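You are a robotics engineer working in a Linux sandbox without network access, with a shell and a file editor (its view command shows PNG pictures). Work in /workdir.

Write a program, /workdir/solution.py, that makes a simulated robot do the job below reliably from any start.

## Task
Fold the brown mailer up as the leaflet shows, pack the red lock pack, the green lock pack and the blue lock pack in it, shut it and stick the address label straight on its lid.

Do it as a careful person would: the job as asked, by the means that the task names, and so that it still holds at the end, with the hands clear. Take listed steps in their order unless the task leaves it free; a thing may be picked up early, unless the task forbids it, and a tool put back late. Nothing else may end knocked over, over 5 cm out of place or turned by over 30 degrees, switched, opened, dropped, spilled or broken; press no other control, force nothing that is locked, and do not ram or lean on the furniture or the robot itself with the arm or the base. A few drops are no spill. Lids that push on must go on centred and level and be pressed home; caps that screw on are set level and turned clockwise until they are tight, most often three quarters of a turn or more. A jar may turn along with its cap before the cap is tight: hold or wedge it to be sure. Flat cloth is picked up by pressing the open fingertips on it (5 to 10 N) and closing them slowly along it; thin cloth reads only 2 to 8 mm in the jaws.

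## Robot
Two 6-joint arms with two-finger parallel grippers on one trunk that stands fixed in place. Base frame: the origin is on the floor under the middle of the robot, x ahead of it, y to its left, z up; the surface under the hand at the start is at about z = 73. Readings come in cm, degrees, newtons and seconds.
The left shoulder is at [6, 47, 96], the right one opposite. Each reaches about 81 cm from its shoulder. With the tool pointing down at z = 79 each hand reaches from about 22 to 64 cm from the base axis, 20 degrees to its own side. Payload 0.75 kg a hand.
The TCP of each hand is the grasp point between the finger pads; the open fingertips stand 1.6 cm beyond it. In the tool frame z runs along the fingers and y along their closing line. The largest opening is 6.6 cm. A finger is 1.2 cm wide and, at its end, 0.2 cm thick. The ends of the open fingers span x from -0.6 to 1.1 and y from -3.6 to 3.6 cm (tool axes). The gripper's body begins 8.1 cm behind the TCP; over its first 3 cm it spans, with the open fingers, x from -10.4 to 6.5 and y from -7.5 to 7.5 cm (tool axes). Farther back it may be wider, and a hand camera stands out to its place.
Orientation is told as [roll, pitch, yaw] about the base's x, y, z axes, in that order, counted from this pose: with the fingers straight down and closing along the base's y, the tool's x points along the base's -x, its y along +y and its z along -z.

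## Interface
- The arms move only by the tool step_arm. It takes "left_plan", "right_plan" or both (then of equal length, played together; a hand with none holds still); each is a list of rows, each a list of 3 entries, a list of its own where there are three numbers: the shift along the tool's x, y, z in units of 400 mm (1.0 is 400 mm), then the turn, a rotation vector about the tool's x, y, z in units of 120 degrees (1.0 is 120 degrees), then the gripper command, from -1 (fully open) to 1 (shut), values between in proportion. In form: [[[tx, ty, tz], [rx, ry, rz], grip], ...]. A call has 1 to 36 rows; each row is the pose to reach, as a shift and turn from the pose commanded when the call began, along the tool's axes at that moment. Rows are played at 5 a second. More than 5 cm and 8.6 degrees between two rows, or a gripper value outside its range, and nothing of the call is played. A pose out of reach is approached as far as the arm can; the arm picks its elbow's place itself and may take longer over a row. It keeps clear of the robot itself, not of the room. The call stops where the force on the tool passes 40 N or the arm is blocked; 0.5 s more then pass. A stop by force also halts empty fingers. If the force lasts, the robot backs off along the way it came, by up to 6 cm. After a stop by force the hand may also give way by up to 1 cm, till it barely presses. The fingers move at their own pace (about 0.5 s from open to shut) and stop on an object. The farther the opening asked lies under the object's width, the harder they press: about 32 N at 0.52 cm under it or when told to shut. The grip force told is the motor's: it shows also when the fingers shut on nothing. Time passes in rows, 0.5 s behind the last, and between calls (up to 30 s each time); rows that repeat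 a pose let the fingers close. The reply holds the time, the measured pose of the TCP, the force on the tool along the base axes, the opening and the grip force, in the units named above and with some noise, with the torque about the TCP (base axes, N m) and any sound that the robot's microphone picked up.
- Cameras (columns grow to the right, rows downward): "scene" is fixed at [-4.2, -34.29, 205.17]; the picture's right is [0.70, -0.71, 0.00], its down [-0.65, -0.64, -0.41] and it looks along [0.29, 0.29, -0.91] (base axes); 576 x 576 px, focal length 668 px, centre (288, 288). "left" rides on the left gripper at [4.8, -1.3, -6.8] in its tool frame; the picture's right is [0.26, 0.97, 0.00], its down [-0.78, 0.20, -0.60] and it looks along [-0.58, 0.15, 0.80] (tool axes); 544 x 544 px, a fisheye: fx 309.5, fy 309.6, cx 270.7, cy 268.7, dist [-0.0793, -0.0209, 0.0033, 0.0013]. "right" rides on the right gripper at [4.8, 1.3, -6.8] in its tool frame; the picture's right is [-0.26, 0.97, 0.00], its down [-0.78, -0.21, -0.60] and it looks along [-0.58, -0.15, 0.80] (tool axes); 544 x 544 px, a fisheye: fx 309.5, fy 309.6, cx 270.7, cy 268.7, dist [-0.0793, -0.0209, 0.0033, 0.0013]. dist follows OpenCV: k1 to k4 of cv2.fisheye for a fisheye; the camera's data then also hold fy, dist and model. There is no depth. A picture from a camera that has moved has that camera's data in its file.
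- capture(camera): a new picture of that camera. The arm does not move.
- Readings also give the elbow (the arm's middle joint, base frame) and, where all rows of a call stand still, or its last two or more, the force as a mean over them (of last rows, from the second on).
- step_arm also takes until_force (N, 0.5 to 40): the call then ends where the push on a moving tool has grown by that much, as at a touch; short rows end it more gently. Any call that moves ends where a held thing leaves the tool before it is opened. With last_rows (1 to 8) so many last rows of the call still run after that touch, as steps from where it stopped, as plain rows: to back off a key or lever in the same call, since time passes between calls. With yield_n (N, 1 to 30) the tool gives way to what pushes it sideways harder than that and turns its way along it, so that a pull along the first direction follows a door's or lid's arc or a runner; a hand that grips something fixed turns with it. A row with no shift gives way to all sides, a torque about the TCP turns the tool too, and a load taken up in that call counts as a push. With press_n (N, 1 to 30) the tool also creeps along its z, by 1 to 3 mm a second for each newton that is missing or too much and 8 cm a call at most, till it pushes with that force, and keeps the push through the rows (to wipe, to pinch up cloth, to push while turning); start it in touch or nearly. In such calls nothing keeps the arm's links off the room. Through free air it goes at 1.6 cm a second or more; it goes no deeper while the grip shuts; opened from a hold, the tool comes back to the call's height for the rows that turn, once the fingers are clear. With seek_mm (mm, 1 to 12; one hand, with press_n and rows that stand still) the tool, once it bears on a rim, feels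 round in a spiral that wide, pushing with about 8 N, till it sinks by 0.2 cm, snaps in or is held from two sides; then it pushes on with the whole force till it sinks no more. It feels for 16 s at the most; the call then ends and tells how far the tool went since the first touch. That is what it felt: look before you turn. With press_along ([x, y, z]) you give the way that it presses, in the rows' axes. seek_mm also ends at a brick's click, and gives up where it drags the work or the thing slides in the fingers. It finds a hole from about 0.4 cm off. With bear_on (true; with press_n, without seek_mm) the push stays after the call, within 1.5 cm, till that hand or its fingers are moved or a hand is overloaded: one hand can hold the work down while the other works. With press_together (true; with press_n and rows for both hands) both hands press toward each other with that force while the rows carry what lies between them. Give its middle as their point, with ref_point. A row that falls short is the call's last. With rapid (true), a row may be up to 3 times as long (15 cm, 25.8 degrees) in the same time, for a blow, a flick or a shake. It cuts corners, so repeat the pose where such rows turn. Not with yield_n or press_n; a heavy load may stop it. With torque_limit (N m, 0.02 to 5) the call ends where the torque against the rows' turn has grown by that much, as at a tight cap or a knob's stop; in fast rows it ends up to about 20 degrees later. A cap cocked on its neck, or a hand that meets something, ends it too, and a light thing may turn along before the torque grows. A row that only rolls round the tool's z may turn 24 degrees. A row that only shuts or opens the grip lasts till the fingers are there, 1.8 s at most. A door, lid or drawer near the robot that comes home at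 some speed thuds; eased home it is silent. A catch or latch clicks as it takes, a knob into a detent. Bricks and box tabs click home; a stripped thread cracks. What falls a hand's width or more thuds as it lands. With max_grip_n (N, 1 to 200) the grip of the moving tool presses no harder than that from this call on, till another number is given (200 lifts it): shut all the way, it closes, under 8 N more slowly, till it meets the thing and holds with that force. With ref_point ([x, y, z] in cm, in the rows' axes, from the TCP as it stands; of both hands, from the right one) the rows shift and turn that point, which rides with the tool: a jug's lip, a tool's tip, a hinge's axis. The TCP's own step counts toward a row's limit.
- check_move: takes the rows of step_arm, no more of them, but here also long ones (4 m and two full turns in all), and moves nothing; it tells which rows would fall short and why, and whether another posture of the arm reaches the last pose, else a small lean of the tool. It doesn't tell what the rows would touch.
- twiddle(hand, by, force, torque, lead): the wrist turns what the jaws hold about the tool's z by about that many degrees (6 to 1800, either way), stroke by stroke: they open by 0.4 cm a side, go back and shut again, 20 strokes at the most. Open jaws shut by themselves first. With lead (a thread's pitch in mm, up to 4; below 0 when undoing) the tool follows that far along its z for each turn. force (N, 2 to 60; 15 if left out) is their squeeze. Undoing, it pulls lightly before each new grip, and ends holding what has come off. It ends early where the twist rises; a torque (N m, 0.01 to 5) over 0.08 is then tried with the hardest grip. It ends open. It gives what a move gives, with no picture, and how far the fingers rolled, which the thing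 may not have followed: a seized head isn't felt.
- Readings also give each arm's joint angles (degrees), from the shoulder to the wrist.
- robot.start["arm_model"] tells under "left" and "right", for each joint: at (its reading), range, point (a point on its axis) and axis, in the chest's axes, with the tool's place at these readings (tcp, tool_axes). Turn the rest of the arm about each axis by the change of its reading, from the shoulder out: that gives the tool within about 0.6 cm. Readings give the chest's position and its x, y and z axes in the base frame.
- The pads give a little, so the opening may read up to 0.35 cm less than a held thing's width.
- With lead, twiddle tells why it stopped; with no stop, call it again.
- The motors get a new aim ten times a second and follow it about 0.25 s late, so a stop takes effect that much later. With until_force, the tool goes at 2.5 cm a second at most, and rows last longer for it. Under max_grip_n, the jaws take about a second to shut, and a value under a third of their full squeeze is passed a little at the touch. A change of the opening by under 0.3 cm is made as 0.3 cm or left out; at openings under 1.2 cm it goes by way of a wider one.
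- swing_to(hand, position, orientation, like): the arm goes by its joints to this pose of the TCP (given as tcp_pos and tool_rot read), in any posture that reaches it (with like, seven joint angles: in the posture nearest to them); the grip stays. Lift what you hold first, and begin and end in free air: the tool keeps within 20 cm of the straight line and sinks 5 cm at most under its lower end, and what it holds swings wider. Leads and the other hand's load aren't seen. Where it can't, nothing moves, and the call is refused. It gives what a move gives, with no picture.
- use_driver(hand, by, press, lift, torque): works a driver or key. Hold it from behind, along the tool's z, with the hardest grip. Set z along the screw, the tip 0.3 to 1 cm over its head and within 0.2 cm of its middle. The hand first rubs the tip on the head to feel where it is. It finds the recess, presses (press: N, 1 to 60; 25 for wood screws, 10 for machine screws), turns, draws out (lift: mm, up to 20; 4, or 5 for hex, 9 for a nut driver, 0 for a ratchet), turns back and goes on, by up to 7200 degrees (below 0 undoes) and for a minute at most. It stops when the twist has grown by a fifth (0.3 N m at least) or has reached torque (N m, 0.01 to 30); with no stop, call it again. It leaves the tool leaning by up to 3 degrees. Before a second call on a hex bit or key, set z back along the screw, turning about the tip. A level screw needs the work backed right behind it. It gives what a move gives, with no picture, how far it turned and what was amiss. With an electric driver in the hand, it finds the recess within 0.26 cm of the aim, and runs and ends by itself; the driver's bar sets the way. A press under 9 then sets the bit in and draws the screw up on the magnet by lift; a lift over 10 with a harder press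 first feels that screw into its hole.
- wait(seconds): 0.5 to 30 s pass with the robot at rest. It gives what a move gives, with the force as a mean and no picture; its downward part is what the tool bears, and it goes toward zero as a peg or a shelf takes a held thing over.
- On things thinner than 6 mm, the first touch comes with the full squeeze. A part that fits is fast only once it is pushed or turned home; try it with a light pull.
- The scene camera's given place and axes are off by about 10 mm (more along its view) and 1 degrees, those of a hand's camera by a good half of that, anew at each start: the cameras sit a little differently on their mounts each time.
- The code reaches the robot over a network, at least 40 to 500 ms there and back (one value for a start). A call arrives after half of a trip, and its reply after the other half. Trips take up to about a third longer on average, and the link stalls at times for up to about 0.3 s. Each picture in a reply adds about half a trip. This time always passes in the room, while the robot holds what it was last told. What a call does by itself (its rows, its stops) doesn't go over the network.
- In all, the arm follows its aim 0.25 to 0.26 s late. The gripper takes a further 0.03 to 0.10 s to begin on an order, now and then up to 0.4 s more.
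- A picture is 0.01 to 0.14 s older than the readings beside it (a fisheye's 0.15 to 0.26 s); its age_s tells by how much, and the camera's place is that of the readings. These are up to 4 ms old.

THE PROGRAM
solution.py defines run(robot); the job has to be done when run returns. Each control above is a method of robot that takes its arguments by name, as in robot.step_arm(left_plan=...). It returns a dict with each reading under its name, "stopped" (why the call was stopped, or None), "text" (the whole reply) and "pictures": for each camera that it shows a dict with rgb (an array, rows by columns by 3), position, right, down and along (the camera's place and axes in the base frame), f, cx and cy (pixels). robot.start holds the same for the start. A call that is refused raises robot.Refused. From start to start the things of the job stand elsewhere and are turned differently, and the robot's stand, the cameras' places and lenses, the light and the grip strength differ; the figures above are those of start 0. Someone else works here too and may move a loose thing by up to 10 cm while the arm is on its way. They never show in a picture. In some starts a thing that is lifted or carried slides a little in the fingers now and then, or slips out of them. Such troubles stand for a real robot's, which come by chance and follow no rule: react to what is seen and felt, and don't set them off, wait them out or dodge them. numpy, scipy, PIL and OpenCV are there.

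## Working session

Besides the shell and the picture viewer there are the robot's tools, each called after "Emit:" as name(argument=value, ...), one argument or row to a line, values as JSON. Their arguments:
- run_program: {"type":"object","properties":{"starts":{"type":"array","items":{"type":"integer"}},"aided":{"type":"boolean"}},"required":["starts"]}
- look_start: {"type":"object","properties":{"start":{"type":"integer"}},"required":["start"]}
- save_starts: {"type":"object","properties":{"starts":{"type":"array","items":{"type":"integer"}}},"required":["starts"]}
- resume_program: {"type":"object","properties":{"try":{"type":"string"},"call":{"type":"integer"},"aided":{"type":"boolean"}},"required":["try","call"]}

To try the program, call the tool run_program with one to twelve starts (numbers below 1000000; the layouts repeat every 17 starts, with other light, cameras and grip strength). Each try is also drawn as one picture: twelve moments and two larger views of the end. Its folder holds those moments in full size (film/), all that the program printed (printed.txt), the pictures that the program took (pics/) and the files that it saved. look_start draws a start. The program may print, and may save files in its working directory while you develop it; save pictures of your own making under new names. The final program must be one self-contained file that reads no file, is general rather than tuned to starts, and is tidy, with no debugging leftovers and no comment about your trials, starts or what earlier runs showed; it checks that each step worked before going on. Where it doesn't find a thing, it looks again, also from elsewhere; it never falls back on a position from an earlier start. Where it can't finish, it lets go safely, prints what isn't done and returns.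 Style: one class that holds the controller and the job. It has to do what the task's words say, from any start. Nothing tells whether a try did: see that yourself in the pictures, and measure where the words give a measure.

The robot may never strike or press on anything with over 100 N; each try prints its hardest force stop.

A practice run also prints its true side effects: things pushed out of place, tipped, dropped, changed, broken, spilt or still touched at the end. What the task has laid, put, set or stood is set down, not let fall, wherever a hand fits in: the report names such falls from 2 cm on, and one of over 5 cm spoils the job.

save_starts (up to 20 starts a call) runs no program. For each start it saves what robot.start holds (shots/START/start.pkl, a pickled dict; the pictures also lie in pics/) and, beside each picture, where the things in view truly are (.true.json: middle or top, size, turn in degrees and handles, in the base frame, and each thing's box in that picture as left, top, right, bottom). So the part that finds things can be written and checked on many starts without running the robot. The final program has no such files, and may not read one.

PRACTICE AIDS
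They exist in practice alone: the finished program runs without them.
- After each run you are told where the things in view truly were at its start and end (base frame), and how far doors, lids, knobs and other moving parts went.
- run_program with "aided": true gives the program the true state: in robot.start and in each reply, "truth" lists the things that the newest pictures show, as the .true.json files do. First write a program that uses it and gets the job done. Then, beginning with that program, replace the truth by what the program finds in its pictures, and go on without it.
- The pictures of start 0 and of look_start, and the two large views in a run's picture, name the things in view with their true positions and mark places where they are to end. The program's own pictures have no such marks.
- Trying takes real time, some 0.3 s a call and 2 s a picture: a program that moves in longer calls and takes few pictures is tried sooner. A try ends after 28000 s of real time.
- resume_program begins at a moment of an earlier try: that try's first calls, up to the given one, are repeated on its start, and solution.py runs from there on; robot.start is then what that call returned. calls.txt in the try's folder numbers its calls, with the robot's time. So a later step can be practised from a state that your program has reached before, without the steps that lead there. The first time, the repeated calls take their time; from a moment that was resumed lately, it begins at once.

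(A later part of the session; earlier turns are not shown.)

```bash
cd /workdir && cat src/20_vision.py src/25_things.py
```

```text
    # ------------------------------------------------------------------ pictures

    @staticmethod
    def camera_pose(shot):
        axes = np.stack([shot['right'], shot['down'], shot['along']], 1)
        return frame(Rotation.from_matrix(axes).as_matrix(), shot['position'])

    def picture(self, hand):
        return self.develop(hand, self.robot.capture(camera=hand)['pictures'][hand])

    def develop(self, hand, shot):
        """A view: the picture, its camera's true pose, its colours and what the hands may hide."""
        joints = self.joints(hand, self.camera_pose(shot) @ inverse(self.mount[hand]))
        view = dict(hand=hand, joints=joints, lens=np.array(shot['dist']), rgb=shot['rgb'],
                    focus=np.array([shot['f'], shot['fy']]), centre=np.array([shot['cx'], shot['cy']]))
        self.place_camera(view)
        smooth = np.log(gaussian_filter(shot['rgb'].astype(np.float32), (0.8, 0.8, 0)) + 4)
        view['light'] = smooth.mean(-1)
        view['hidden'] = self.hidden_by_hands(view)
        tint = np.stack([smooth[..., 0] - smooth[..., 2], smooth[..., 0] - smooth[..., 1]], -1)
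        if hand not in self.grey:
            self.grey[hand] = self.table_tint(view, tint)
        warm, red = np.moveaxis(tint - self.grey[hand], -1, 0)
        view['warm'], view['red'] = warm, red
        view['card'] = (np.clip((warm - 0.08) / 0.24, 0, 1) * np.clip((0.62 * warm + 0.14 - red) / 0.08, 0, 1)
                        * np.clip((view['light'] - 2.9) / 0.3, 0, 1))
        return view

    def place_camera(self, view):
        hand = view['hand']
        view['pose'] = self.forward(hand, view['joints'] + self.offset[hand]) @ self.mount[hand] @ self.mount_error[hand]

    def table_tint(self, view, tint):
        """The colour cast of this camera, from the greyer part of what lies on the table."""
        spots = np.array([[x, y, TABLE] for x in range(20, 60) for y in range(-30, 30)])
        pixels = self.project(view, spots)
        clear = (self.sample(view['hidden'], pixels, 1) < 0.5) & (self.sample(view['light'], pixels) > 4.2)
        tints = np.stack([self.sample(tint[..., k], pixels[clear]) for k in range(2)], 1)
        return np.median(tints[tints[:, 0] < np.percentile(tints[:, 0], 10) + 0.15], axis=0)

    @staticmethod
    def project(view, points, pose=None):
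        seen = carry(inverse(view['pose'] if pose is None else pose), points)
        radius = np.hypot(seen[..., 0], seen[..., 1]) + 1e-9
        angle = np.arctan2(radius, seen[..., 2])
        near = np.minimum(angle, 1.3)
        bent = near * np.polyval(np.r_[view['lens'][::-1], 1], near * near) + angle - near
        return view['centre'] + view['focus'] * seen[..., :2] * (bent / radius)[..., None]

    @staticmethod
    def rays(view, pixels):
        """Directions in the base frame along which these pixels look."""
        flat = (np.asarray(pixels, float) - view['centre']) / view['focus']
        bent = np.linalg.norm(flat, axis=-1, keepdims=True) + 1e-9
        angles = np.linspace(0, 1.3, 200)
        angle = np.interp(bent, angles * np.polyval(np.r_[view['lens'][::-1], 1], angles ** 2), angles)
        return np.concatenate([flat / bent * np.sin(angle), np.cos(angle)], -1) @ view['pose'][:3, :3].T

    @staticmethod
    def sample(image, pixels, beyond=0.0):
        return map_coordinates(image, [pixels[..., 1], pixels[..., 0]], order=1, cval=beyond)

    @staticmethod
    def hand_blocks(width, body=True):
        """The corners of the convex blocks that make up a hand, in its tool frame."""
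        def block(*levels):
            return np.array([[x, y, z] for xs, ys, z in levels for x in xs for y in ys])

        blocks = []
        for s in (1, -1):
            tip = ((-0.3, 0.8), s * (width / 2 + np.array([0, 0.2])), 1.6)
            root = ((-2.7, 2.7), s * (width / 2 + np.array([0.4, 2.8])), -5.3)
            slide = ((-2.7, 2.7), s * (width / 2 + np.array([-1.0, 3.6])), -7.8)
            blocks += [block(tip, root), block(root, slide)]
        if body:
            blocks += [block(((-2.5, 2), (-7.6, 7.6), -7.8), ((-2.5, 2), (-7.6, 7.6), -10.6)),
                       block(((2, 6.6), (-3, 3), -6.8), ((2, 6.6), (-3, 3), -10.5)),
                       block(((-11.8, -2), (-2.4, 2.4), -9.2), ((-11.8, -2), (-2.4, 2.4), -14.3)),
                       block(((-3.5, 3.5), (-3.5, 3.5), -10.6), ((-3.5, 3.5), (-3.5, 3.5), -24))]
        return blocks

    def hidden_by_hands(self, view):
        """A mask of what the hands or the robot's platform may cover, and of the picture's dark rim."""
        hand, mask = view['hand'], np.zeros(view['rgb'].shape[:2], np.uint8)
        own = view['pose'] @ inverse(self.mount[hand] @ self.mount_error[hand])
        blocks = [carry(own, block) for block in self.hand_blocks(self.now[hand + '_width'], body=False)]
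        blocks += [carry(self.tool(OTHER[hand]), block) for block in self.hand_blocks(self.now[OTHER[hand] + '_width'])]
        blocks += [np.array([[x, y + dy, z] for x in (8, 18) for dy in (0, 10) for z in (77.5, 83.7)])
                   for y in range(-50, 50, 10)]
        shares = np.linspace(0, 1, 7)[:, None, None, None]
        for block in blocks:
            points = (block[:, None] * shares + block[None] * (1 - shares)).reshape(-1, 3)
            ahead = unit(carry(inverse(view['pose']), points))[:, 2] > 0.25
            if ahead.sum() > 2:
                cv2.fillConvexPoly(mask, cv2.convexHull(self.project(view, points[ahead]).astype(np.int32)), 1)
        rows, columns = np.indices(mask.shape)
        mask[np.hypot(columns - view['centre'][0], rows - view['centre'][1]) > 292] = 1
        return cv2.dilate(mask, np.ones((13, 13), np.uint8)).astype(np.float32)

    # ------------------------------------------------------------------ the mailer in pictures

    def prepare_blank(self):
        """A map of which panel lies where on the flat blank, and sample points along all outlines."""
        self.panel_map = np.full((1280, 1280), -1, np.int16)
        rim = []
        for index, (_, _, _, outline) in enumerate(PANELS.values()):
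            outline = np.array(outline, float)
            cv2.fillPoly(self.panel_map, [np.round((outline[:, ::-1] + 32) * 20).astype(np.int32)], index)
            for a, b in zip(outline, np.roll(outline, -1, 0)):
                length = np.linalg.norm(b - a)
                if length > 1.2:
                    rim += [[index, *(a + (b - a) * share / length), CARD / 2, *(b - a) / length, 0]
                            for share in np.linspace(0.4, length - 0.4, int(length / 0.55))]
        rim = np.array(rim)
        self.rings = [np.array([[*np.add(a, np.subtract(b, a) * share), CARD / 2] for a, b in zip(outline, outline[1:] + outline[:1])
                                for share in (0, 0.25, 0.5, 0.75)]) for *_, outline in PANELS.values()]
        self.rim_panel, self.rim_point, self.rim_along = rim[:, 0].astype(int), rim[:, 1:4], rim[:, 4:]

    @staticmethod
    def panel_poses(box, fold):
        """For each panel, the pose that takes the flat blank's coordinates to where it is."""
        poses = {'base': box}
        for name, (parent, crease, (x, y), _) in list(PANELS.items())[1:]:
            pivot, cross = np.array([x * crease, y * crease, CARD / 2]), np.array([[0, 0, -x], [0, 0, -y], [x, y, 0]])
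            rotation = np.eye(3) + sin(fold[name]) * cross + (1 - cos(fold[name])) * cross @ cross
            poses[name] = poses[parent] @ frame(rotation, pivot - rotation @ pivot)
        return np.array(list(poses.values()))

    def first_hit(self, poses, eye, directions):
        """For each ray, the index of the nearest panel that it meets (-1 for none) and how far off that is."""
        hit, depth = np.full(len(directions), -1), np.full(len(directions), np.inf)
        for index, pose in enumerate(poses):
            start, along = (eye - pose[:3, 3]) @ pose[:3, :3], directions @ pose[:3, :3]
            reach = (CARD / 2 - start[2]) / (along[:, 2] + 1e-9)
            cells = np.clip((start[:2] + reach[:, None] * along[:, :2] + 32) * 20 + 0.5, 0, 1279).astype(int)
            met = (self.panel_map[cells[:, 0], cells[:, 1]] == index) & (reach > 0) & (reach < depth)
            hit[met], depth[met] = index, reach[met]
        return hit, depth

    @staticmethod
    def placed(poses, panels, points):
        return np.einsum('nij,nj->ni', poses[panels, :3, :3], points) + poses[panels, :3, 3]

    def contour(self, view, poses):
        """The card's visible edges: panel, point on the blank, pixel, outward normal, and whether free of card behind."""
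        eye, panels = view['pose'][:3, 3], self.rim_panel
        points = self.placed(poses, panels, self.rim_point)
        along = np.einsum('nij,nj->ni', poses[panels, :3, :3], self.rim_along)
        sight = unit(points - eye)
        across = unit(np.cross(along, sight))
        (one, near), (two, far) = (self.first_hit(poses, eye, unit(sight + s * 0.013 * across)) for s in (1, -1))
        flip = one == panels
        across[flip] *= -1
        beyond, gap = np.where(flip, two, one), np.where(flip, far, near) - np.linalg.norm(points - eye, axis=1)
        normals = poses[:, :3, 2]
        flush = (beyond >= 0) & (np.abs((normals[panels] * normals[beyond]).sum(1)) > 0.93) & (np.abs(gap) < 1.0)
        keep = ((one == panels) != (two == panels)) & ~flush & (gap > -0.8)
        flat = self.rim_point + np.sign((normals[panels] * across).sum(1))[:, None] * [0, 0, CARD / 2]
        points = self.placed(poses, panels, flat)
        pixels = self.project(view, points)
        tangent = unit(self.project(view, points + 0.05 * along) - pixels)
        normal = tangent[:, ::-1] * [1, -1]
        normal *= np.sign(((self.project(view, points + 0.05 * across) - pixels) * normal).sum(1))[:, None]
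        keep &= self.sample(view['hidden'], pixels, 1) < 0.5
        return panels[keep], flat[keep], pixels[keep], normal[keep], beyond[keep] < 0

    def match_edges(self, view, poses, reach):
        """Where the picture shows each predicted edge, searched along its normal."""
        panels, flat, pixels, normal, free = self.contour(view, poses)
        steps = np.arange(-reach - 4, reach + 4.1, 0.5)
        line = pixels[:, None] + steps[:, None] * normal[:, None]
        card, light = self.sample(view['card'], line), self.sample(view['light'], line)
        covered = self.sample(view['hidden'], line, 1) > 0.5
        outline = 0.5 * (card[:, :-16] - card[:, 16:]) * 0.5 + 0.4 * (card[:, 4:-12] - card[:, 12:-4])
        outline += 0.35 * (card[:, 6:-10] - card[:, 10:-6])
        inner = np.minimum(np.abs(light[:, 6:-10] - light[:, 10:-6]) * 4, 1) * np.minimum(card[:, 2:-14], card[:, 14:-2])
        score = np.where(free[:, None], outline, inner) * ~covered[:, 8:-8]
        best = (score * (1 - 0.4 * (steps[8:-8] / reach) ** 2)).argmax(1)
        found = score[np.arange(len(best)), best] > np.where(free, 0.4, 0.25)
        return dict(panels=panels, flat=flat, normal=normal, free=free, found=found,
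                    pixels=pixels + steps[8:-8][best][:, None] * normal)

    def track(self, views, box, fold, loose=None, box_spread=3.0, camera_spread=(0.3, 0.08), reaches=(16, 10, 6, 4, 3)):
        """Fit the box's place, the loose creases (name: spread) and a small error of each camera to the edges.

        Gives the box, the creases, the cameras' poses and the last matches, with how far off each is.
        """
        loose = loose or {}
        spread = np.r_[box_spread * np.array([1, 1, 4]), list(loose.values()),
                       np.tile(np.repeat(camera_spread, 3), len(views))]

        def unpack(x):
            x = x * spread
            angles = {**fold, **{name: fold[name] + change for name, change in zip(loose, x[3:])}}
            errors = x[3 + len(loose):].reshape(-1, 6)
            cameras = [view['pose'] @ frame(turn(e[:3]), e[3:]) for view, e in zip(views, errors)]
            return box @ frame(turn([0, 0, x[2]]), [x[0], x[1], 0]), angles, cameras

        def misses(x):
            place, angles, cameras = unpack(x)
            poses = self.panel_poses(place, angles)
            return np.concatenate([((self.project(view, self.placed(poses, m['panels'], m['flat']), camera)
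                                     - m['pixels']) * m['normal']).sum(1)
                                   for view, camera, m in zip(views, cameras, matches)])

        x = np.zeros(len(spread))
        for reach in reaches:
            place, angles, cameras = unpack(x)
            poses = self.panel_poses(place, angles)
            matches = [self.match_edges({**view, 'pose': camera}, poses, reach) for view, camera in zip(views, cameras)]
            edges = {key: np.concatenate([m[key] for m in matches]) for key in ('panels', 'free', 'found')}
            miss = misses(x)
            slope = np.stack([(misses(x + 1e-3 * step) - miss) * 1e3 for step in np.eye(len(x))], 1)
            scale, step = max(1.0, reach / 4), np.zeros(len(x))
            for _ in range(8):
                weight = edges['found'] * np.where(edges['free'], 1, 0.4) / (1 + ((miss + slope @ step) / scale) ** 2)
                weighted = slope.T * weight / (3 * scale) ** 2
                step = -np.linalg.solve(weighted @ slope + np.eye(len(x)), weighted @ miss + x)
            x = x + step
        edges['miss'] = np.abs(misses(x))
        edges['good'] = edges['found'] & (edges['miss'] < 2)
        return (*unpack(x), edges)

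    def search(self, views, fold, around, span, turns, grain):
        """The place of the box, within a span of a guess, that best covers the brown in the views."""
        poses, probes = self.panel_poses(around, fold), []
        for view in views:
            panels, flat, pixels, normal, free = self.contour({**view, 'hidden': 0 * view['hidden']}, poses)
            take = np.flatnonzero(free)[::max(1, free.sum() // 70)]
            points = self.placed(poses, panels[take], flat[take])
            depth = np.linalg.norm(points - view['pose'][:3, 3], axis=1, keepdims=True)
            outward = unit(self.rays(view, pixels[take] + 2 * normal[take]) - self.rays(view, pixels[take]))
            inside, outside = (carry(inverse(around), points + s * outward * (0.6 * grain + 0.01 * depth)) for s in (-1, 1))
            evidence = np.where(view['hidden'] > 0.5, 0, 2 * view['card'] - 1)
            probes.append((view, gaussian_filter(evidence, 2), inside, outside))
        steps = np.arange(-span, span + 0.01, grain)
        shifts = np.array([[x, y, 0] for x in steps for y in steps])
        best, most = around, -np.inf
        for yaw in turns:
            turned, score = around @ frame(turn([0, 0, yaw])), 0
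            for view, evidence, inside, outside in probes:
                card, clear = (self.sample(evidence, self.project(view, carry(turned, points) + shifts[:, None]))
                               for points in (inside, outside))
                score = score + (card + np.minimum(card, -clear)).sum(1)
< truncated lines 245-250 >
..."""
        points = [carry(pose, ring) for pose, ring in zip(self.panel_poses(box, fold), self.rings)]
        ends, total = np.cumsum([len(ring) for ring in self.rings])[:-1], 0.0
        for view in views:
            mask = np.zeros(view['card'].shape, np.uint8)
            for ring in np.split(np.round(self.project(view, np.concatenate(points)) * 4).astype(np.int32), ends):
                cv2.fillPoly(mask, [ring], 1, shift=2)
            total += ((2 * view['card'] - 1) * (1 - view['hidden']))[mask > 0].sum()
        return total

    def scan(self, views, box, fold, name, span):
        """The angle of a crease, within a span of the expected one, that suits the views best."""
        moving = [NAMES.index(name)]
        for index, (parent, *_) in enumerate(PANELS.values()):
            moving += [index] * (parent in [NAMES[other] for other in moving])

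        def score(angle):
            angles = {**fold, name: angle}
            matches = [self.match_edges(view, self.panel_poses(box, angles), 3) for view in views]
            edges = sum((m['found'][np.isin(m['panels'], moving)] - 0.45).sum() for m in matches)
            return self.cover(views, box, angles) + 60 * edges - 4 * abs(angle - fold[name])

        return max([fold[name], *(angle for angle in range(-55, 126, 5) if abs(angle - fold[name]) <= span)], key=score)

    # ------------------------------------------------------------------ calibration

    def calibrate(self):
        """Find the flat blank, and from views of it the joints' offsets and the cameras' seats."""
        stations = (([33, 17, 92], [0, 10, 0]), ([31, 14, 85], [0, 0, -45]), ([32, 13, 85], [32, 0, 0]),
                    ([33, 17, 85], [25, 0, 90]), ([31, 18, 85], [0, 0, 75]))
        views = []
        for point, angles in stations:
            self.move(**{hand: self.tip(hand, np.subtract(point, TABLE * UP), angles, OPEN, place=FLOOR)
                         for hand in SIDE}, pace=4.0, rest=2)
            views += [self.picture(hand) for hand in SIDE]
        if not self.adjust(views):
            raise Failed('the flat mailer was not found')
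        return views

    def see_fingertips(self, views):
        """The pixels of the open fingers' outermost corners, which stay dark in all views of one hand."""
        light = np.max([view['light'] for view in views], 0)
        expected, found = self.project(views[0], TIPS, self.mount[views[0]['hand']]), []
        for pixel, other in zip(expected, expected[::-1]):
            x, y = np.round(pixel).astype(int) - 40
            patch = light[y:y + 90, x:x + 80]
            parts = cv2.connectedComponents((patch < np.percentile(patch, [4, 70]).mean()).astype(np.uint8))[1]
            finger = np.argwhere(parts == np.bincount(parts[-1], minlength=2)[1:].argmax() + 1)[:, ::-1] + [x, y]
            reach = finger @ [0.6 * np.sign(other[0] - pixel[0]), -1]
            found.append(finger[reach > reach.max() - 1].mean(0) if len(finger) else pixel)
        return np.array(found)

    def sight_blank(self, view, span):
        """The camera's pose in the box frame, from a view of the flat blank; None if its edges don't fit."""
        start = self.search([view], self.fold, self.box, span, np.arange(-3, 3.1) * span, span / 4)
        _, _, (camera,), edges = self.track([view], start, self.fold, box_spread=1e-3, camera_spread=(span, span / 3),
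                                            reaches=(24, 20, 14, 9, 6, 4, 3))
        return inverse(start) @ camera if edges['good'].sum() > max(40, 0.4 * len(edges['good'])) else None

    def adjust(self, views):
        """Fit the joints' offsets, the cameras' seats and the blank's place to these views; whether they agree."""
        own = {hand: [view for view in views if view['hand'] == hand] for hand in SIDE}
        tips = {hand: self.see_fingertips(own[hand]) for hand in SIDE}
        spread = np.tile([1.2, 1.2, 1.5, 2.5, 2.5, 2.5, 0.6, 0.6, 0.6, 0.4, 0.4, 0.7], 2)

        def misses(x):
            self.box, found = on_table(*x[:3]), []
            for hand, values in zip(SIDE, x[3:].reshape(2, 12)):
                self.offset[hand], self.mount_error[hand] = values[:6], frame(turn(values[6:9]), values[9:])
                found += [*(self.project(own[hand][0], TIPS, self.mount[hand] @ self.mount_error[hand]) - tips[hand]).ravel() / 2]
            for view in views:
                self.place_camera(view)
            for view, seen in sightings:
                error = view['pose'] @ inverse(self.box @ seen)
                below = np.r_[view['pose'][:2, 3] + 6 * view['pose'][:2, 2], TABLE]
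                found += [*(carry(error, below) - below) / 0.1, *turn_of(error[:3, :3]) / 0.4]
            return np.r_[x[3:] / spread, found]

        sightings = []
        x = least_squares(misses, np.zeros(27)).x
        misses(x)
        box = self.search(views[:2], self.fold, on_table(28, 0, 5), 18, range(-48, 49, 6), 2.0)
        x[:3] = *box[:2, 3], heading(box)
        for span in (3, 1.5):
            misses(x)
            sightings = [(view, seen) for view in views for seen in [self.sight_blank(view, span)] if seen is not None]
            for loss in ('linear', 'soft_l1'):
                x = least_squares(misses, x, loss=loss, f_scale=1.5).x
        errors = np.linalg.norm(misses(x)[32:].reshape(-1, 6), axis=1)
        say('   calibrated',misses(x)[24:32].round(1),errors.round(1),self.offset,{h:m[:3,3] for h,m in self.mount_error.items()})
        return all(sum(view['hand'] == hand and error < 5 for (view, _), error in zip(sightings, errors)) >= 4
                   for hand in SIDE)

    # ------------------------------------------------------------------ packs and label in pictures

    @staticmethod
    def patches(view, colour):
        """The pixels of each patch that has a pack's colour; the thin rim round its print shows that only faintly."""
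        warm, red = view['warm'], view['red']
        strength = np.minimum(*{'red': (red / 0.7, warm / 0.7), 'green': (-red / 0.4, (warm - red) / 0.1),
                                'blue': (-warm / 0.55, (red - warm) / 0.25)}[colour])
        strength = strength * (view['hidden'] < 0.5) * (view['light'] > 2.6)
        strong, faint = strength > 1, (strength > 0.4) & (view['light'] > 4.0)
        faint &= ~binary_dilation(strong, iterations=3)
        count, parts = cv2.connectedComponents(binary_dilation(strong | faint, iterations=3).astype(np.uint8))
        return [np.argwhere((parts == part) & (strong | faint))[:, ::-1]
                for part in np.flatnonzero(np.bincount(parts[strong], minlength=count) > 60)]

    def on_level(self, view, pixels, height):
        """The points that these pixels show, if they lie this high over the table."""
        eye, rays = view['pose'][:3, 3], self.rays(view, pixels)
        return eye + rays * ((TABLE + height - eye[2]) / np.minimum(rays[..., 2:], -1e-3))

    def expected(self, colour, point):
        """Whether a point is near where this pack was last known to be."""
        return colour in self.packs and np.hypot(*self.packs[colour][:2, 3] - point[:2]) < 9

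    def glimpse(self, view, colour):
        """Roughly where a pack is that shows near its last place, however it lies, or None."""
        spreads = [self.on_level(view, pixels, 3.0) for pixels in sorted(self.patches(view, colour), key=len) if len(pixels) > 300]
        middles = [(points.min(0) + points.max(0)) / 2 for points in spreads]
        middles = [middle for middle in middles if self.expected(colour, middle)]
        return on_table(*middles[-1][:2], heading(self.packs[colour])) if middles else None

    def see_pack(self, view, colour, level=None):
        """A pack's pose from its outline and how well that is seen, or None; it may lie on another pack."""
        others, sights = [pack for name, pack in self.packs.items() if name != colour], []
        for pixels in self.patches(view, colour):
            x, y, _ = self.on_level(view, pixels, PACK[2]).mean(0)
            tops = [pack[2, 3] + PACK[2] - TABLE for pack in others if np.hypot(*pack[:2, 3] - [x, y]) < 8]
            if 14 < x < 72 and -28 < y < 44:
                for height in [0.0, *tops] if level is None else [level]:
                    pose, score = self.fit_pack(view, pixels, height, self.expected(colour, [x, y]))
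                    gaps = [pack[:3, 3] - pose[:3, 3] for pack in others]
                    clash = any(abs(gap[2]) < 1 and np.hypot(*gap[:2]) < 4.2 for gap in gaps)
                    borne = height < 1 or any(gap[2] < -1 and np.hypot(*gap[:2]) < 3.5 for gap in gaps)
                    sights.append((pose, score * (1 if borne and not clash else 0.5)))
        return max((sight for sight in sights if sight[1] > 0), key=lambda sight: sight[1], default=None)

    def fit_pack(self, view, pixels, level, expected):
        """The pack that fits a patch best, and a score that is 0 unless its outline shows and, if it is not expected, its print."""
        def filled(points):
            hull = cv2.convexHull(np.round(points * 8).astype(np.int32))
            return cv2.fillConvexPoly(np.zeros(view['hidden'].shape, np.uint8), hull, 1, shift=3)

        def pose(x):
            return frame(turn([0, 0, x[2]]), [x[0], x[1], TABLE + level])

        def outline(x):
            return self.project(view, carry(pose(x), corners(PACK)))

        seen, clear = filled(pixels), view['hidden'] < 0.5
        rim = np.argwhere(seen > cv2.erode(seen, np.ones((3, 3), np.uint8)))[::2, ::-1]
        free = self.sample(cv2.dilate(view['hidden'], np.ones((7, 7), np.uint8)), rim) < 0.5
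        middle = self.on_level(view, rim, level + 1.5).mean(0)

        def misses(x):
            miss = outside(outline(x), rim)
            return np.r_[np.where(free, miss, np.maximum(miss, 0)), 0.3 * (x[:2] - middle[:2])]

        x = min((least_squares(misses, [*middle[:2], yaw], loss='soft_l1', x_scale=[1, 1, 15], max_nfev=20)
                 for yaw in (0, 60, 120)), key=lambda fit: fit.cost).x
        model, top = filled(outline(x)), filled(outline(x)[1::2]) & clear
        overlap = (seen & model)[clear].sum() / max(1, (seen | model)[clear].sum())
        shown = model[clear].sum() / max(1, model.sum())
        white = np.hypot(view['warm'] + 0.1, view['red'] + 0.04) < 0.3
        white &= view['light'] > np.median(self.sample(view['light'], pixels)) + 0.3
        likely = 1.0 if (white & top).sum() > 0.12 * top.sum() else 0.5 * expected
        return pose(x), (overlap > 0.78 and shown > 0.6) * likely * (overlap * shown) ** 3 * np.sqrt(seen.sum())

    def see_packs(self, views, colours=COLOURS):
        """Note the best sighting of each pack in these views; gives the colours that were seen."""
        seen = []
        for colour in colours:
            sights = [sight for sight in (self.see_pack(view, colour) for view in views) if sight]
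            if sights:
                self.packs[colour] = max(sights, key=lambda sight: sight[1])[0]
                seen.append(colour)
        return seen

    def spot_label(self, view):
        """Roughly where a view shows the white label on the dark top of its feeder, or None."""
        xs, ys = np.arange(10, 70, 0.25), np.arange(-62, -12, 0.25)
        grid = np.stack(np.meshgrid(xs, ys, TABLE + FEEDER[2], indexing='ij'), -1)[:, :, 0]
        pixels = self.project(view, grid)
        light = np.where(self.sample(view['hidden'], pixels, 1) > 0.5, np.nan, self.sample(view['light'], pixels))
        light = light.astype(np.float32)
        sides = [[(x, s * 2.6, x, s * 4.2) for x in np.linspace(-1, 4, 6)] for s in (1, -1)]
        sides += [[(4.0, y, x, y) for y in (-2.2, 0, 2.2) for x in (5.5, 8)],
                  [(x, y, 5.5, y) for x in (-4.1, -1.5) for y in (-2.6, 0, 2.6)]]
        best, most = None, 0.45
        for yaw in range(-75, 76, 5):
            def at(x, y):
                a, b = np.round(4 * turn([0, 0, yaw])[:2, :2] @ [x, y]).astype(int) + 40
                return light[a:a + len(xs) - 80, b:b + len(ys) - 80]

            score = np.min([np.mean([np.minimum(at(*p[:2]) - at(*p[2:]), 1.5) for p in side], 0) for side in sides], 0)
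            score = gaussian_filter(np.nan_to_num(score), 1)
            if score.max() > most:
                a, b = np.unravel_index(score.argmax(), score.shape)
                best, most = frame(turn([0, 0, yaw]), grid[a + 40, b + 40]), score.max()
        return best

    def fit_label(self, view, pose, spread):
        """Fit the label's pose to its edges (spread: how unsure its turn and shift are); None if they don't show."""
        ends = LABEL / 2 * [[1, 1, 0], [-1, 1, 0], [-1, -1, 0], [1, -1, 0], [1, 1, 0]]
        rim = np.concatenate([np.linspace(a, b, 17)[1:-1] for a, b in zip(ends, ends[1:])])
        outward = np.repeat([[0, 1, 0], [-1, 0, 0], [0, -1, 0], [1, 0, 0]], 15, 0)
        unprinted = cv2.morphologyEx(view['light'], cv2.MORPH_CLOSE, np.ones((9, 9), np.uint8))
        white = np.where(view['hidden'] > 0.5, np.nan, unprinted - 0.7 * view['card'])

        def moved(x):
            return pose @ frame(turn(x[:3] * spread[:3]), x[3:] * spread[3:])

        def contrast(x):
            points = carry(moved(x), rim + np.array([-0.8, -0.35, 0.35])[:, None, None] * outward)
            deep, inner, outer = self.sample(white, self.project(view, points), np.nan)
            return np.nansum(np.clip(np.minimum(deep, inner) - outer, -0.3, 0.3))

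        def misses(x):
            miss = ((self.project(view, carry(moved(x), rim)) - edge) * normal).sum(1)
            return np.r_[miss * found / scale, x]

        spread, shifts = np.array(spread, float), np.linspace(-2, 2, 13)
        x = max((np.array([0, 0, yaw, a, b, 0]) for yaw in np.linspace(-2, 2, 7) for a in shifts for b in shifts), key=contrast)
        for reach in (12, 8, 5, 3):
            pixels, ahead, beside = (self.project(view, carry(moved(x), rim + 0.1 * step))
                                     for step in (0, np.cross(UP, outward), outward))
            normal = unit(ahead - pixels)[:, ::-1] * [1, -1]
            normal *= np.sign(((beside - pixels) * normal).sum(1))[:, None]
            steps = np.arange(-reach - 3, reach + 3.1, 0.5)
            line = self.sample(white, pixels[:, None] + steps[:, None] * normal[:, None], np.nan)
            drop = np.nan_to_num(np.minimum(line[:, :-12] - line[:, 12:], line[:, 3:-9] - line[:, 9:-3]))
            drop *= line[:, :-12] > np.percentile(np.nan_to_num(line[:, 0]), 75) - 0.45
            best = (drop * (1 - 0.4 * (steps[6:-6] / reach) ** 2)).argmax(1)
            edge, found = pixels + steps[6:-6][best][:, None] * normal, drop[np.arange(len(rim)), best] > 0.08
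            scale = max(1.0, reach / 4)
            x = least_squares(misses, x, loss='cauchy').x
        good = (found & (np.abs(misses(x)[:-6]) < 1.5)).reshape(4, 15).sum(1)
        return moved(x) if good.sum() >= 22 and min(good[0], good[2], max(good[1], good[3])) >= 4 else None
```

```bash
cd /workdir && cat src/30_hands.py src/80_job.py
```

```text
    # ------------------------------------------------------------------ common moves

    def home(self, hand):
        """Beside and above the mailer, with all of it in the hand camera's view."""
        return self.tip(hand, [2, 18, 20], [25, 0, 80], OPEN, place=on_table(max(31, self.box[0, 3]), self.line, 0))

    def park(self, *hands):
        self.move(**{hand: self.home(hand) for hand in hands or SIDE}, pace=4.0, rest=1)

    def rise(self, hand, height=4.0, width=None):
        self.move(**{hand: self.shifted(hand, height * UP, width)}, touching=True)

    def hand_points(self, pose, width=OPEN):
        """Points all over a hand at this pose."""
        shares = np.linspace(0, 1, 5)[:, None, None, None]
        return carry(pose, np.concatenate([(block[:, None] * shares + block[None] * (1 - shares)).reshape(-1, 3)
                                           for block in self.hand_blocks(width)]))

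    def strain(self, hand, pose, width=OPEN, margin=2.6):
        """How far a pose lies out of the arm's easy reach or too near the platform, in cm."""
        joints = self.solve(hand, pose)
        distance, angle = apart(self.forward(hand, joints), pose)
        beyond = self.hand_points(pose, width)[:, ::2] - PLATFORM
        gap = (np.linalg.norm(np.maximum(beyond, 0), axis=1) + np.minimum(beyond.max(1), 0)).min()
        cramped = np.maximum([22 - joints[2], 22 - joints[4], abs(joints[5]) - 160], 0).sum() / 10
        return distance + angle / 5 + cramped + max(0, margin - gap)

    def feeder_gap(self, pose):
        """How far an open hand at this pose keeps from the label's feeder."""
        x, y, z = self.hand_points(inverse(self.label) @ pose).T
        return np.max([np.abs(x - 2.7) - 7.2, np.abs(y) - 6, z], 0).min()

    def free_views(self):
        """New pictures from the hands that neither hold nor press anything."""
        return [self.picture(hand) for hand in SIDE if self.width[hand] > OPEN - 0.1 and not self.force[hand].any()]

    def look(self, loose=None, views=None):
        """Follow the box and its loose creases (name: how far off it may be) in new pictures."""
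        loose = loose or {}
        for wide, least in ((False, 0.55), (True, 0.55), (True, 0.48)):
            views, box, fold = views or self.free_views(), self.box, dict(self.fold)
            for reach, grain in [(12, 2.0)] * wide + [(4, 1.0)]:
                box = self.search(views, fold, box, reach, np.arange(-2, 2.1, 0.5 / grain) * reach * grain, grain)
                for name in loose:
                    fold[name] = self.scan(views, box, fold, name, loose[name]) if loose[name] > 9 else fold[name]
            box, fold, _, edges = self.track(views, box, fold, {name: min(span, 12) for name, span in loose.items()})
            if edges['good'][edges['free']].mean() > least:
                self.box, self.fold = box, fold
                say('   edges',edges['good'].sum(),len(edges['good']))
                return
            say('   poor look',edges['good'][edges['free']].mean())
            loose = {'back': 12, 'lid': 12, **loose}
            if wide:
                self.park(*[view['hand'] for view in views])
                views = None
        raise Failed('the mailer was lost from sight')

    def near(self, place, distance, angle):
        """Whether the box is this near to a place."""
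        return np.max(np.divide(apart(self.box, place), [distance, angle])) < 1

    def hold(self, hand, point, angles, press=16, above=5.0):
        """Press the card on the table with the shut fingertips."""
        self.move(**{hand: [self.tip(hand, [*point, z], angles) for z in (above, 1.2)]})
        self.move(**{hand: [self.tip(hand, [*point, CARD], angles, force=-force * UP) for force in (0, press)]},
                  pace=1.0, touching=True)

    def clamp(self, hand, point=(0.5, 20), width=OPEN, press=20):
        """Press this hand's side wall on the table with both open fingertips, so that the blank cannot turn."""
        def at(tilt, height, force=0):
            return self.tip(hand, [*point, height], [10, tilt, -90], width, force=-force * UP)

        self.move(**{hand: [at(4, 6), at(4, 1.5)]})
        heights = []
        for tilt in (4, -4):
            self.move(**{hand: [at(tilt, 0.55), at(tilt, 0.55, 10)]}, pace=1.0, touching=True)
            heights.append(min(self.tip_at(hand, finger)[2] for finger in (-1, 1)))
        tilt = np.clip(np.degrees((heights[1] - heights[0]) / (width + 0.2)), -3, 3)
        self.move(**{hand: at(tilt, np.mean(heights), press)}, touching=True)
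        say('   clamp',hand,np.round(heights,2),round(tilt,1),[round(self.tip_at(hand,f)[2],2) for f in (1,-1)],self.now[hand+'_contact_force'],self.now[hand+'_torque'])

    def unhold(self, hand, shift=(0, 0, 5)):
        self.move(**{hand: [self.shifted(hand, 0.3 * UP), self.shifted(hand, shift)]}, touching=True)

    def drag(self, goal, press):
        """Slide the blank to a place under one fingertip of each hand; False if they dug in."""
        def at(hand, share, height, force=(0, 0, 0)):
            return self.tip(hand, [*spot, height], [0, 0, 0], place=between(start, goal, share))[0], 0.0, np.array(force, float)

        spot, start, ways = (9, 12) if self.fold['back'] < 15 else (1, 18.5), self.box, {}
        self.move(**{hand: [at(hand, 0, height) for height in (6, 1.2)] for hand in SIDE})
        self.move(**{hand: [at(hand, 0, CARD, -force * UP) for force in (0, 10)] for hand in SIDE}, pace=1.0, touching=True)
        for hand in SIDE:
            card, along = self.tip_at(hand)[2], unit((at(hand, 1, 0)[0] - at(hand, 0, 0)[0])[:3, 3])
            ways[hand] = [at(hand, share, card, 6 * along - press * UP) for share in (0, 0.33, 0.67, 1)]
        say('   touch',[round(self.tip_at(h)[2],2) for h in SIDE],[self.now[h+'_contact_force'] for h in SIDE])
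        done = self.move(**ways, pace=1.2, touching=True)
        say('   drag',press,[round(self.tip_at(h)[2],2) for h in SIDE],[self.now[h+'_contact_force'] for h in SIDE])
        self.box = goal if done else between(start, goal, 0.5)
        self.move(**{hand: [self.shifted(hand, z * UP) for z in (0.5, 6)] for hand in SIDE}, touching=True)
        return done

    def bring(self, x, within=0.7):
        """Slide the mailer square in front of the robot, this far ahead."""
        goal, press = on_table(x, self.line, 0), 8
        for _ in range(7):
            if self.near(goal, within, 3 * within):
                return
            done = self.drag(goal, press)
            self.park()
            self.look({'back': 12, 'lid': 12} if self.fold['back'] > 15 else {})
            press += 2 if done else -2
        raise Failed('the mailer could not be brought into place')

    # ------------------------------------------------------------------ the job, step by step

    def survey(self):
        self.calibrate()
        self.find_packs()
        self.find_label()
        self.leftmost = max(pack[1, 3] for pack in self.packs.values())
        self.line = min(1.0, self.leftmost - 19.5)

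    def clear_table(self):
        """Put the packs where the blank and the hands won't meet them, and lay the blank square."""
        goal = on_table(27.7, self.line, 0)
        parts = ([(-6, 23), (6, 23)], [(-12.2, 14.5), (21, 14)], [(21, 8.2), (28, 7.8), (29.4, 5.8)])
        swept = [np.concatenate([carry(between(self.box, goal, share), [[x, s * y, 0] for x, y in part for s in (1, -1)])
                                 for share in (0, 0.5, 1)]) for part in parts]
        for zones, later in ((swept, self.work_zones()), (self.work_zones(), [])):
            self.make_room(zones, later)
            self.park()
            self.look()
            self.bring(27.7)

    def raise_lid(self):
        """Crease the back wall, so that the lid stands off the table."""
        for _ in range(4):
            self.bring(27.7)
            self.open_flap('left', 'left wing', 12.5, 0, (19.9, 13.6), 5.4, 44, pitch=-22)
            self.clamp('right')
            self.swing_back_wall(95)
            self.peek('left')
            self.leave_lid(95, 52)
            self.unhold('right')
            self.park()
            self.look({'back': 60, 'left wing': 8, 'lid': 4})
            if self.fold['back'] > 27:
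                return
        raise Failed('the lid could not be raised')

    def fold_front(self):
        for _ in range(4):
            self.bring(37.5)
            self.open_flap('right', 'front', 11, -90, (3.2, 12.2), 6.3, 40, squeeze=8, pitch=12, gap=0.4)
            self.hold('left', (3.5, 3.6), (26, 5, -78), 15)
            self.sweep_front_wall()
            self.unhold('left', (0, 4, 10))
            self.park()
            self.look({'front': 90, 'back': 5, 'left front ear': 35, 'right front ear': 35})
            if self.fold['front'] > 78:
                return
        raise Failed('the front wall does not stay up')

    def fold_back(self):
        for peak, least in ((166, 87), (169, 86), (172, 84), (172, 80)):
            self.bring(31, 1.0)
            self.clamp('right')
            self.set_back_wall(peak)
            self.unhold('right')
            self.park()
            self.look({'back': 70, 'lid': 30, 'left back ear': 35, 'right back ear': 35, 'left wing': 8, 'front': 5})
            if self.fold['back'] > least:
                return
        raise Failed('the back wall does not stay up')

    def open_side(self, hand):
        self.open_flap(hand, f'{hand} inner', 11.5, 0, (-0.8, 22.55), 6.25, 44, pitch=-6, spin=180, gap=0.45)

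    def open_sides(self):
        self.bring(37.5, 1.5)
        for hand in SIDE:
            self.open_side(hand)

    def fold_left_ears(self):
        for peak in (150, 158, 164, 164):
            walls = [wall for wall in ('back', 'front') if self.fold[f'left {wall} ear'] < 68]
            if not walls:
                return
            self.clamp('right', (-1.2, 14.0), 4.8)
            for wall in walls:
                self.sweep_ear('left', wall, peak)
            self.unhold('right', (0, 0, 12))
            self.park()
            self.look({'left front ear': 140, 'left back ear': 140, 'front': 5, 'back': 5, 'lid': 5, 'left inner': 4})
        raise Failed('the left ears do not stay in')

    def fold_left_side(self):
        for _ in range(4):
            self.fold_left_ears()
            if self.fold['left inner'] < 10:
                self.open_side('left')
            self.go(right=[self.straddle(height, 6.2) for height in (12, 1.5)])
            self.move(right=[self.straddle(CARD, *step) for step in ((6.2, 0), (6.2, 14), (3.5, 14))],
                      pace=0.5, touching=True, rest=3)
            self.look({'lid': 5, 'left inner': 4})
            if self.roll_side('left'):
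                self.latch('left')
            self.move(right=self.straddle(CARD, 6.2), touching=True)
            self.unhold('right', (0, 0, 12))
            self.park()
            if self.side_holds('left'):
                return
        raise Failed('the left side could not be rolled in')

    def side_holds(self, side):
        """See whether a side that was rolled in has stayed so, has sprung back or was missed."""
        def state(*angles):
            return {**self.fold, **{f'{side} {part}': angle for part, angle in
                                    zip(('outer', 'top', 'inner', 'front ear', 'back ear'), (*angles, 87, 87))}}

        views = self.free_views()
        states = [{**state(90, 81, 98), 'front': 90, 'back': 89}, state(50, 35, 65), self.fold]
        fits = [self.track(views, self.box, fold, {'lid': 5})[3]['good'].mean() for fold in states]
        say('   side',side,'clicks',self.clicks,np.round(fits,2))
        fits[0] += 0.06 if self.clicks else -0.12
        best = int(np.argmax(fits))
        self.fold = states[best]
        loose = {'lid': 5, 'right inner': 5, 'right front ear': 5, 'right back ear': 5} if side == 'left' else {'lid': 5}
        if best:
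            loose.update({f'{side} outer': 45, f'{side} top': 35, f'{side} inner': 30, 'back': 5})
        if best == 2:
            loose.update({f'{side} front ear': 30, f'{side} back ear': 30})
        self.look(loose, views)
        return best == 0

    def fold_right_ears(self):
        self.grasp_box()
        self.shift_box(self.right_side_place())
        self.look({'lid': 5, 'right inner': 5, 'right front ear': 25, 'right back ear': 25})
        for _ in range(3):
            walls = [wall for wall in ('front', 'back') if self.fold[f'right {wall} ear'] < 60]
            if not walls:
                return
            for wall in walls:
                self.sweep_ear('right', wall, 152)
            self.park('right')
            self.look({'right front ear': 140, 'right back ear': 140, 'lid': 5, 'right inner': 4})
        raise Failed('the right ears do not stay in')

    def fold_right_side(self):
        for _ in range(4):
            if self.fold['right inner'] < 10:
                self.open_side('right')
            if self.roll_side('right'):
                self.latch('right')
            self.park('right')
            if self.side_holds('right'):
                self.put_box(on_table(32, self.line, 0))
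                return
        raise Failed('the right side could not be rolled in')

    def pack(self):
        for colour, point in zip(COLOURS, ([0.7, -2.5, CARD], [0.7, 3.15, CARD], [0.7, 0.3, CARD + PACK[2]])):
            self.pack_in(colour, point)
        self.park()
        self.look({'lid': 5})

    def square_box(self):
        """Bring the open box back in front of the robot if it has strayed."""
        if not self.near(on_table(32, self.line, 0), 2.0, 8):
            self.grasp_box()
            self.put_box(on_table(32, self.line, 0))

    def crease_lid(self):
        """Fold the tuck flap and both wings forward, one hand holding the lid for the other."""
        self.square_box()
        self.take_lid()
        self.crease_tuck()
        self.fold_wing('right')
        self.move(left=[self.lid_touch('left', 0, y, 0, width, 0) for y, width in ((6.5, 0), (6.5, 5), (6.5, 5), (17, 5))], touching=True)
        self.fold_wing('left')
        self.set_flaps(SIDE)

    def set_flaps(self, hands):
        """Give the wings that these hands pinch time to set, let go, and fold again what springs back too far."""
        for _ in range(3):
            self.now = self.robot.wait(seconds=14)
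            self.move(**{hand: self.leave_wing(hand) for hand in hands}, pace=1.2, touching=True)
            self.fold['lid'] = -10
            self.park()
            self.look({'lid': 30, 'tuck': 45, 'left wing': 40, 'right wing': 40})
            hands = [hand for hand in SIDE if self.fold[f'{hand} wing'] < 84] or ['left'] * int(self.fold['tuck'] < 42)
            if not hands:
                return
            for hand in hands:
                self.fold_wing(hand)
            if hands == ['left'] and self.fold['tuck'] < 42:
                self.crease_tuck()
        raise Failed('the flaps of the lid do not stay folded')

    def shut(self):
        for _ in range(8):
            if self.fold['lid'] < 38:
                self.lower_lid()
                self.park()
                self.look({'lid': 45, 'tuck': 25})
                if self.fold['lid'] < 10:  # a wing has landed on its side wall
                    for hand in SIDE:
                        self.fold_wing(hand)
                    self.set_flaps(SIDE)
                continue
            home = self.tuck_in()
            self.park()
            self.look({'lid': 55})
            if home and self.fold['lid'] > 72:
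                self.fold['lid'] = 91
                return
            self.fold['tuck'] = 55
            self.look({'lid': 8, 'tuck': 40})
        raise Failed('the lid does not stay shut')

    def stick_label(self):
        self.slide_shut_box(on_table(39.5, self.line, 0))
        self.park()
        self.look()
        for _ in range(3):
            self.peel_label()
            grip = self.held_label()
            if grip is not None:
                self.lay_label(grip)
                self.press_label()
                return
            self.find_label()
        raise Failed('the label could not be peeled off')

    def steps(self):
        """The steps, under what they achieve."""
        return {'folding the mailer': [self.survey, self.clear_table, self.raise_lid, self.fold_front, self.fold_back,
                                       self.open_sides, self.fold_left_ears, self.fold_left_side, self.fold_right_ears,
                                       self.fold_right_side],
                'packing it': [self.pack], 'shutting it': [self.crease_lid, self.shut], 'labelling it': [self.stick_label]}

    def withdraw(self):
        """Set down a pack that is still held, let go and take the hands clear."""
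        if self.holds_pack() and self.now['left_grasp_force'] > 10:
            self.move(left=self.shifted('left', (TABLE + 2.2 - self.tool('left')[2, 3]) * UP), touching=True, until_force=15)
        self.restart(SIDE)
        self.move(**{hand: [self.shifted(hand, z * UP, OPEN) for z in (0, 0, 0, 8)] for hand in SIDE}, touching=True, max_grip_n=200)
        self.park()

    def run(self):
        """Do the steps in their order; where one cannot be done, let go and tell what is left."""
        undone = self.steps()
        try:
            for name, steps in self.steps().items():
                for step in steps:
                    step()
                del undone[name]
        except (Failed, self.robot.Refused) as error:
            print(f'Stopped, as {error}. Not done: {", ".join(undone)}.')
            self.withdraw()
        else:
            print('The mailer is folded, packed, shut and labelled.')
```

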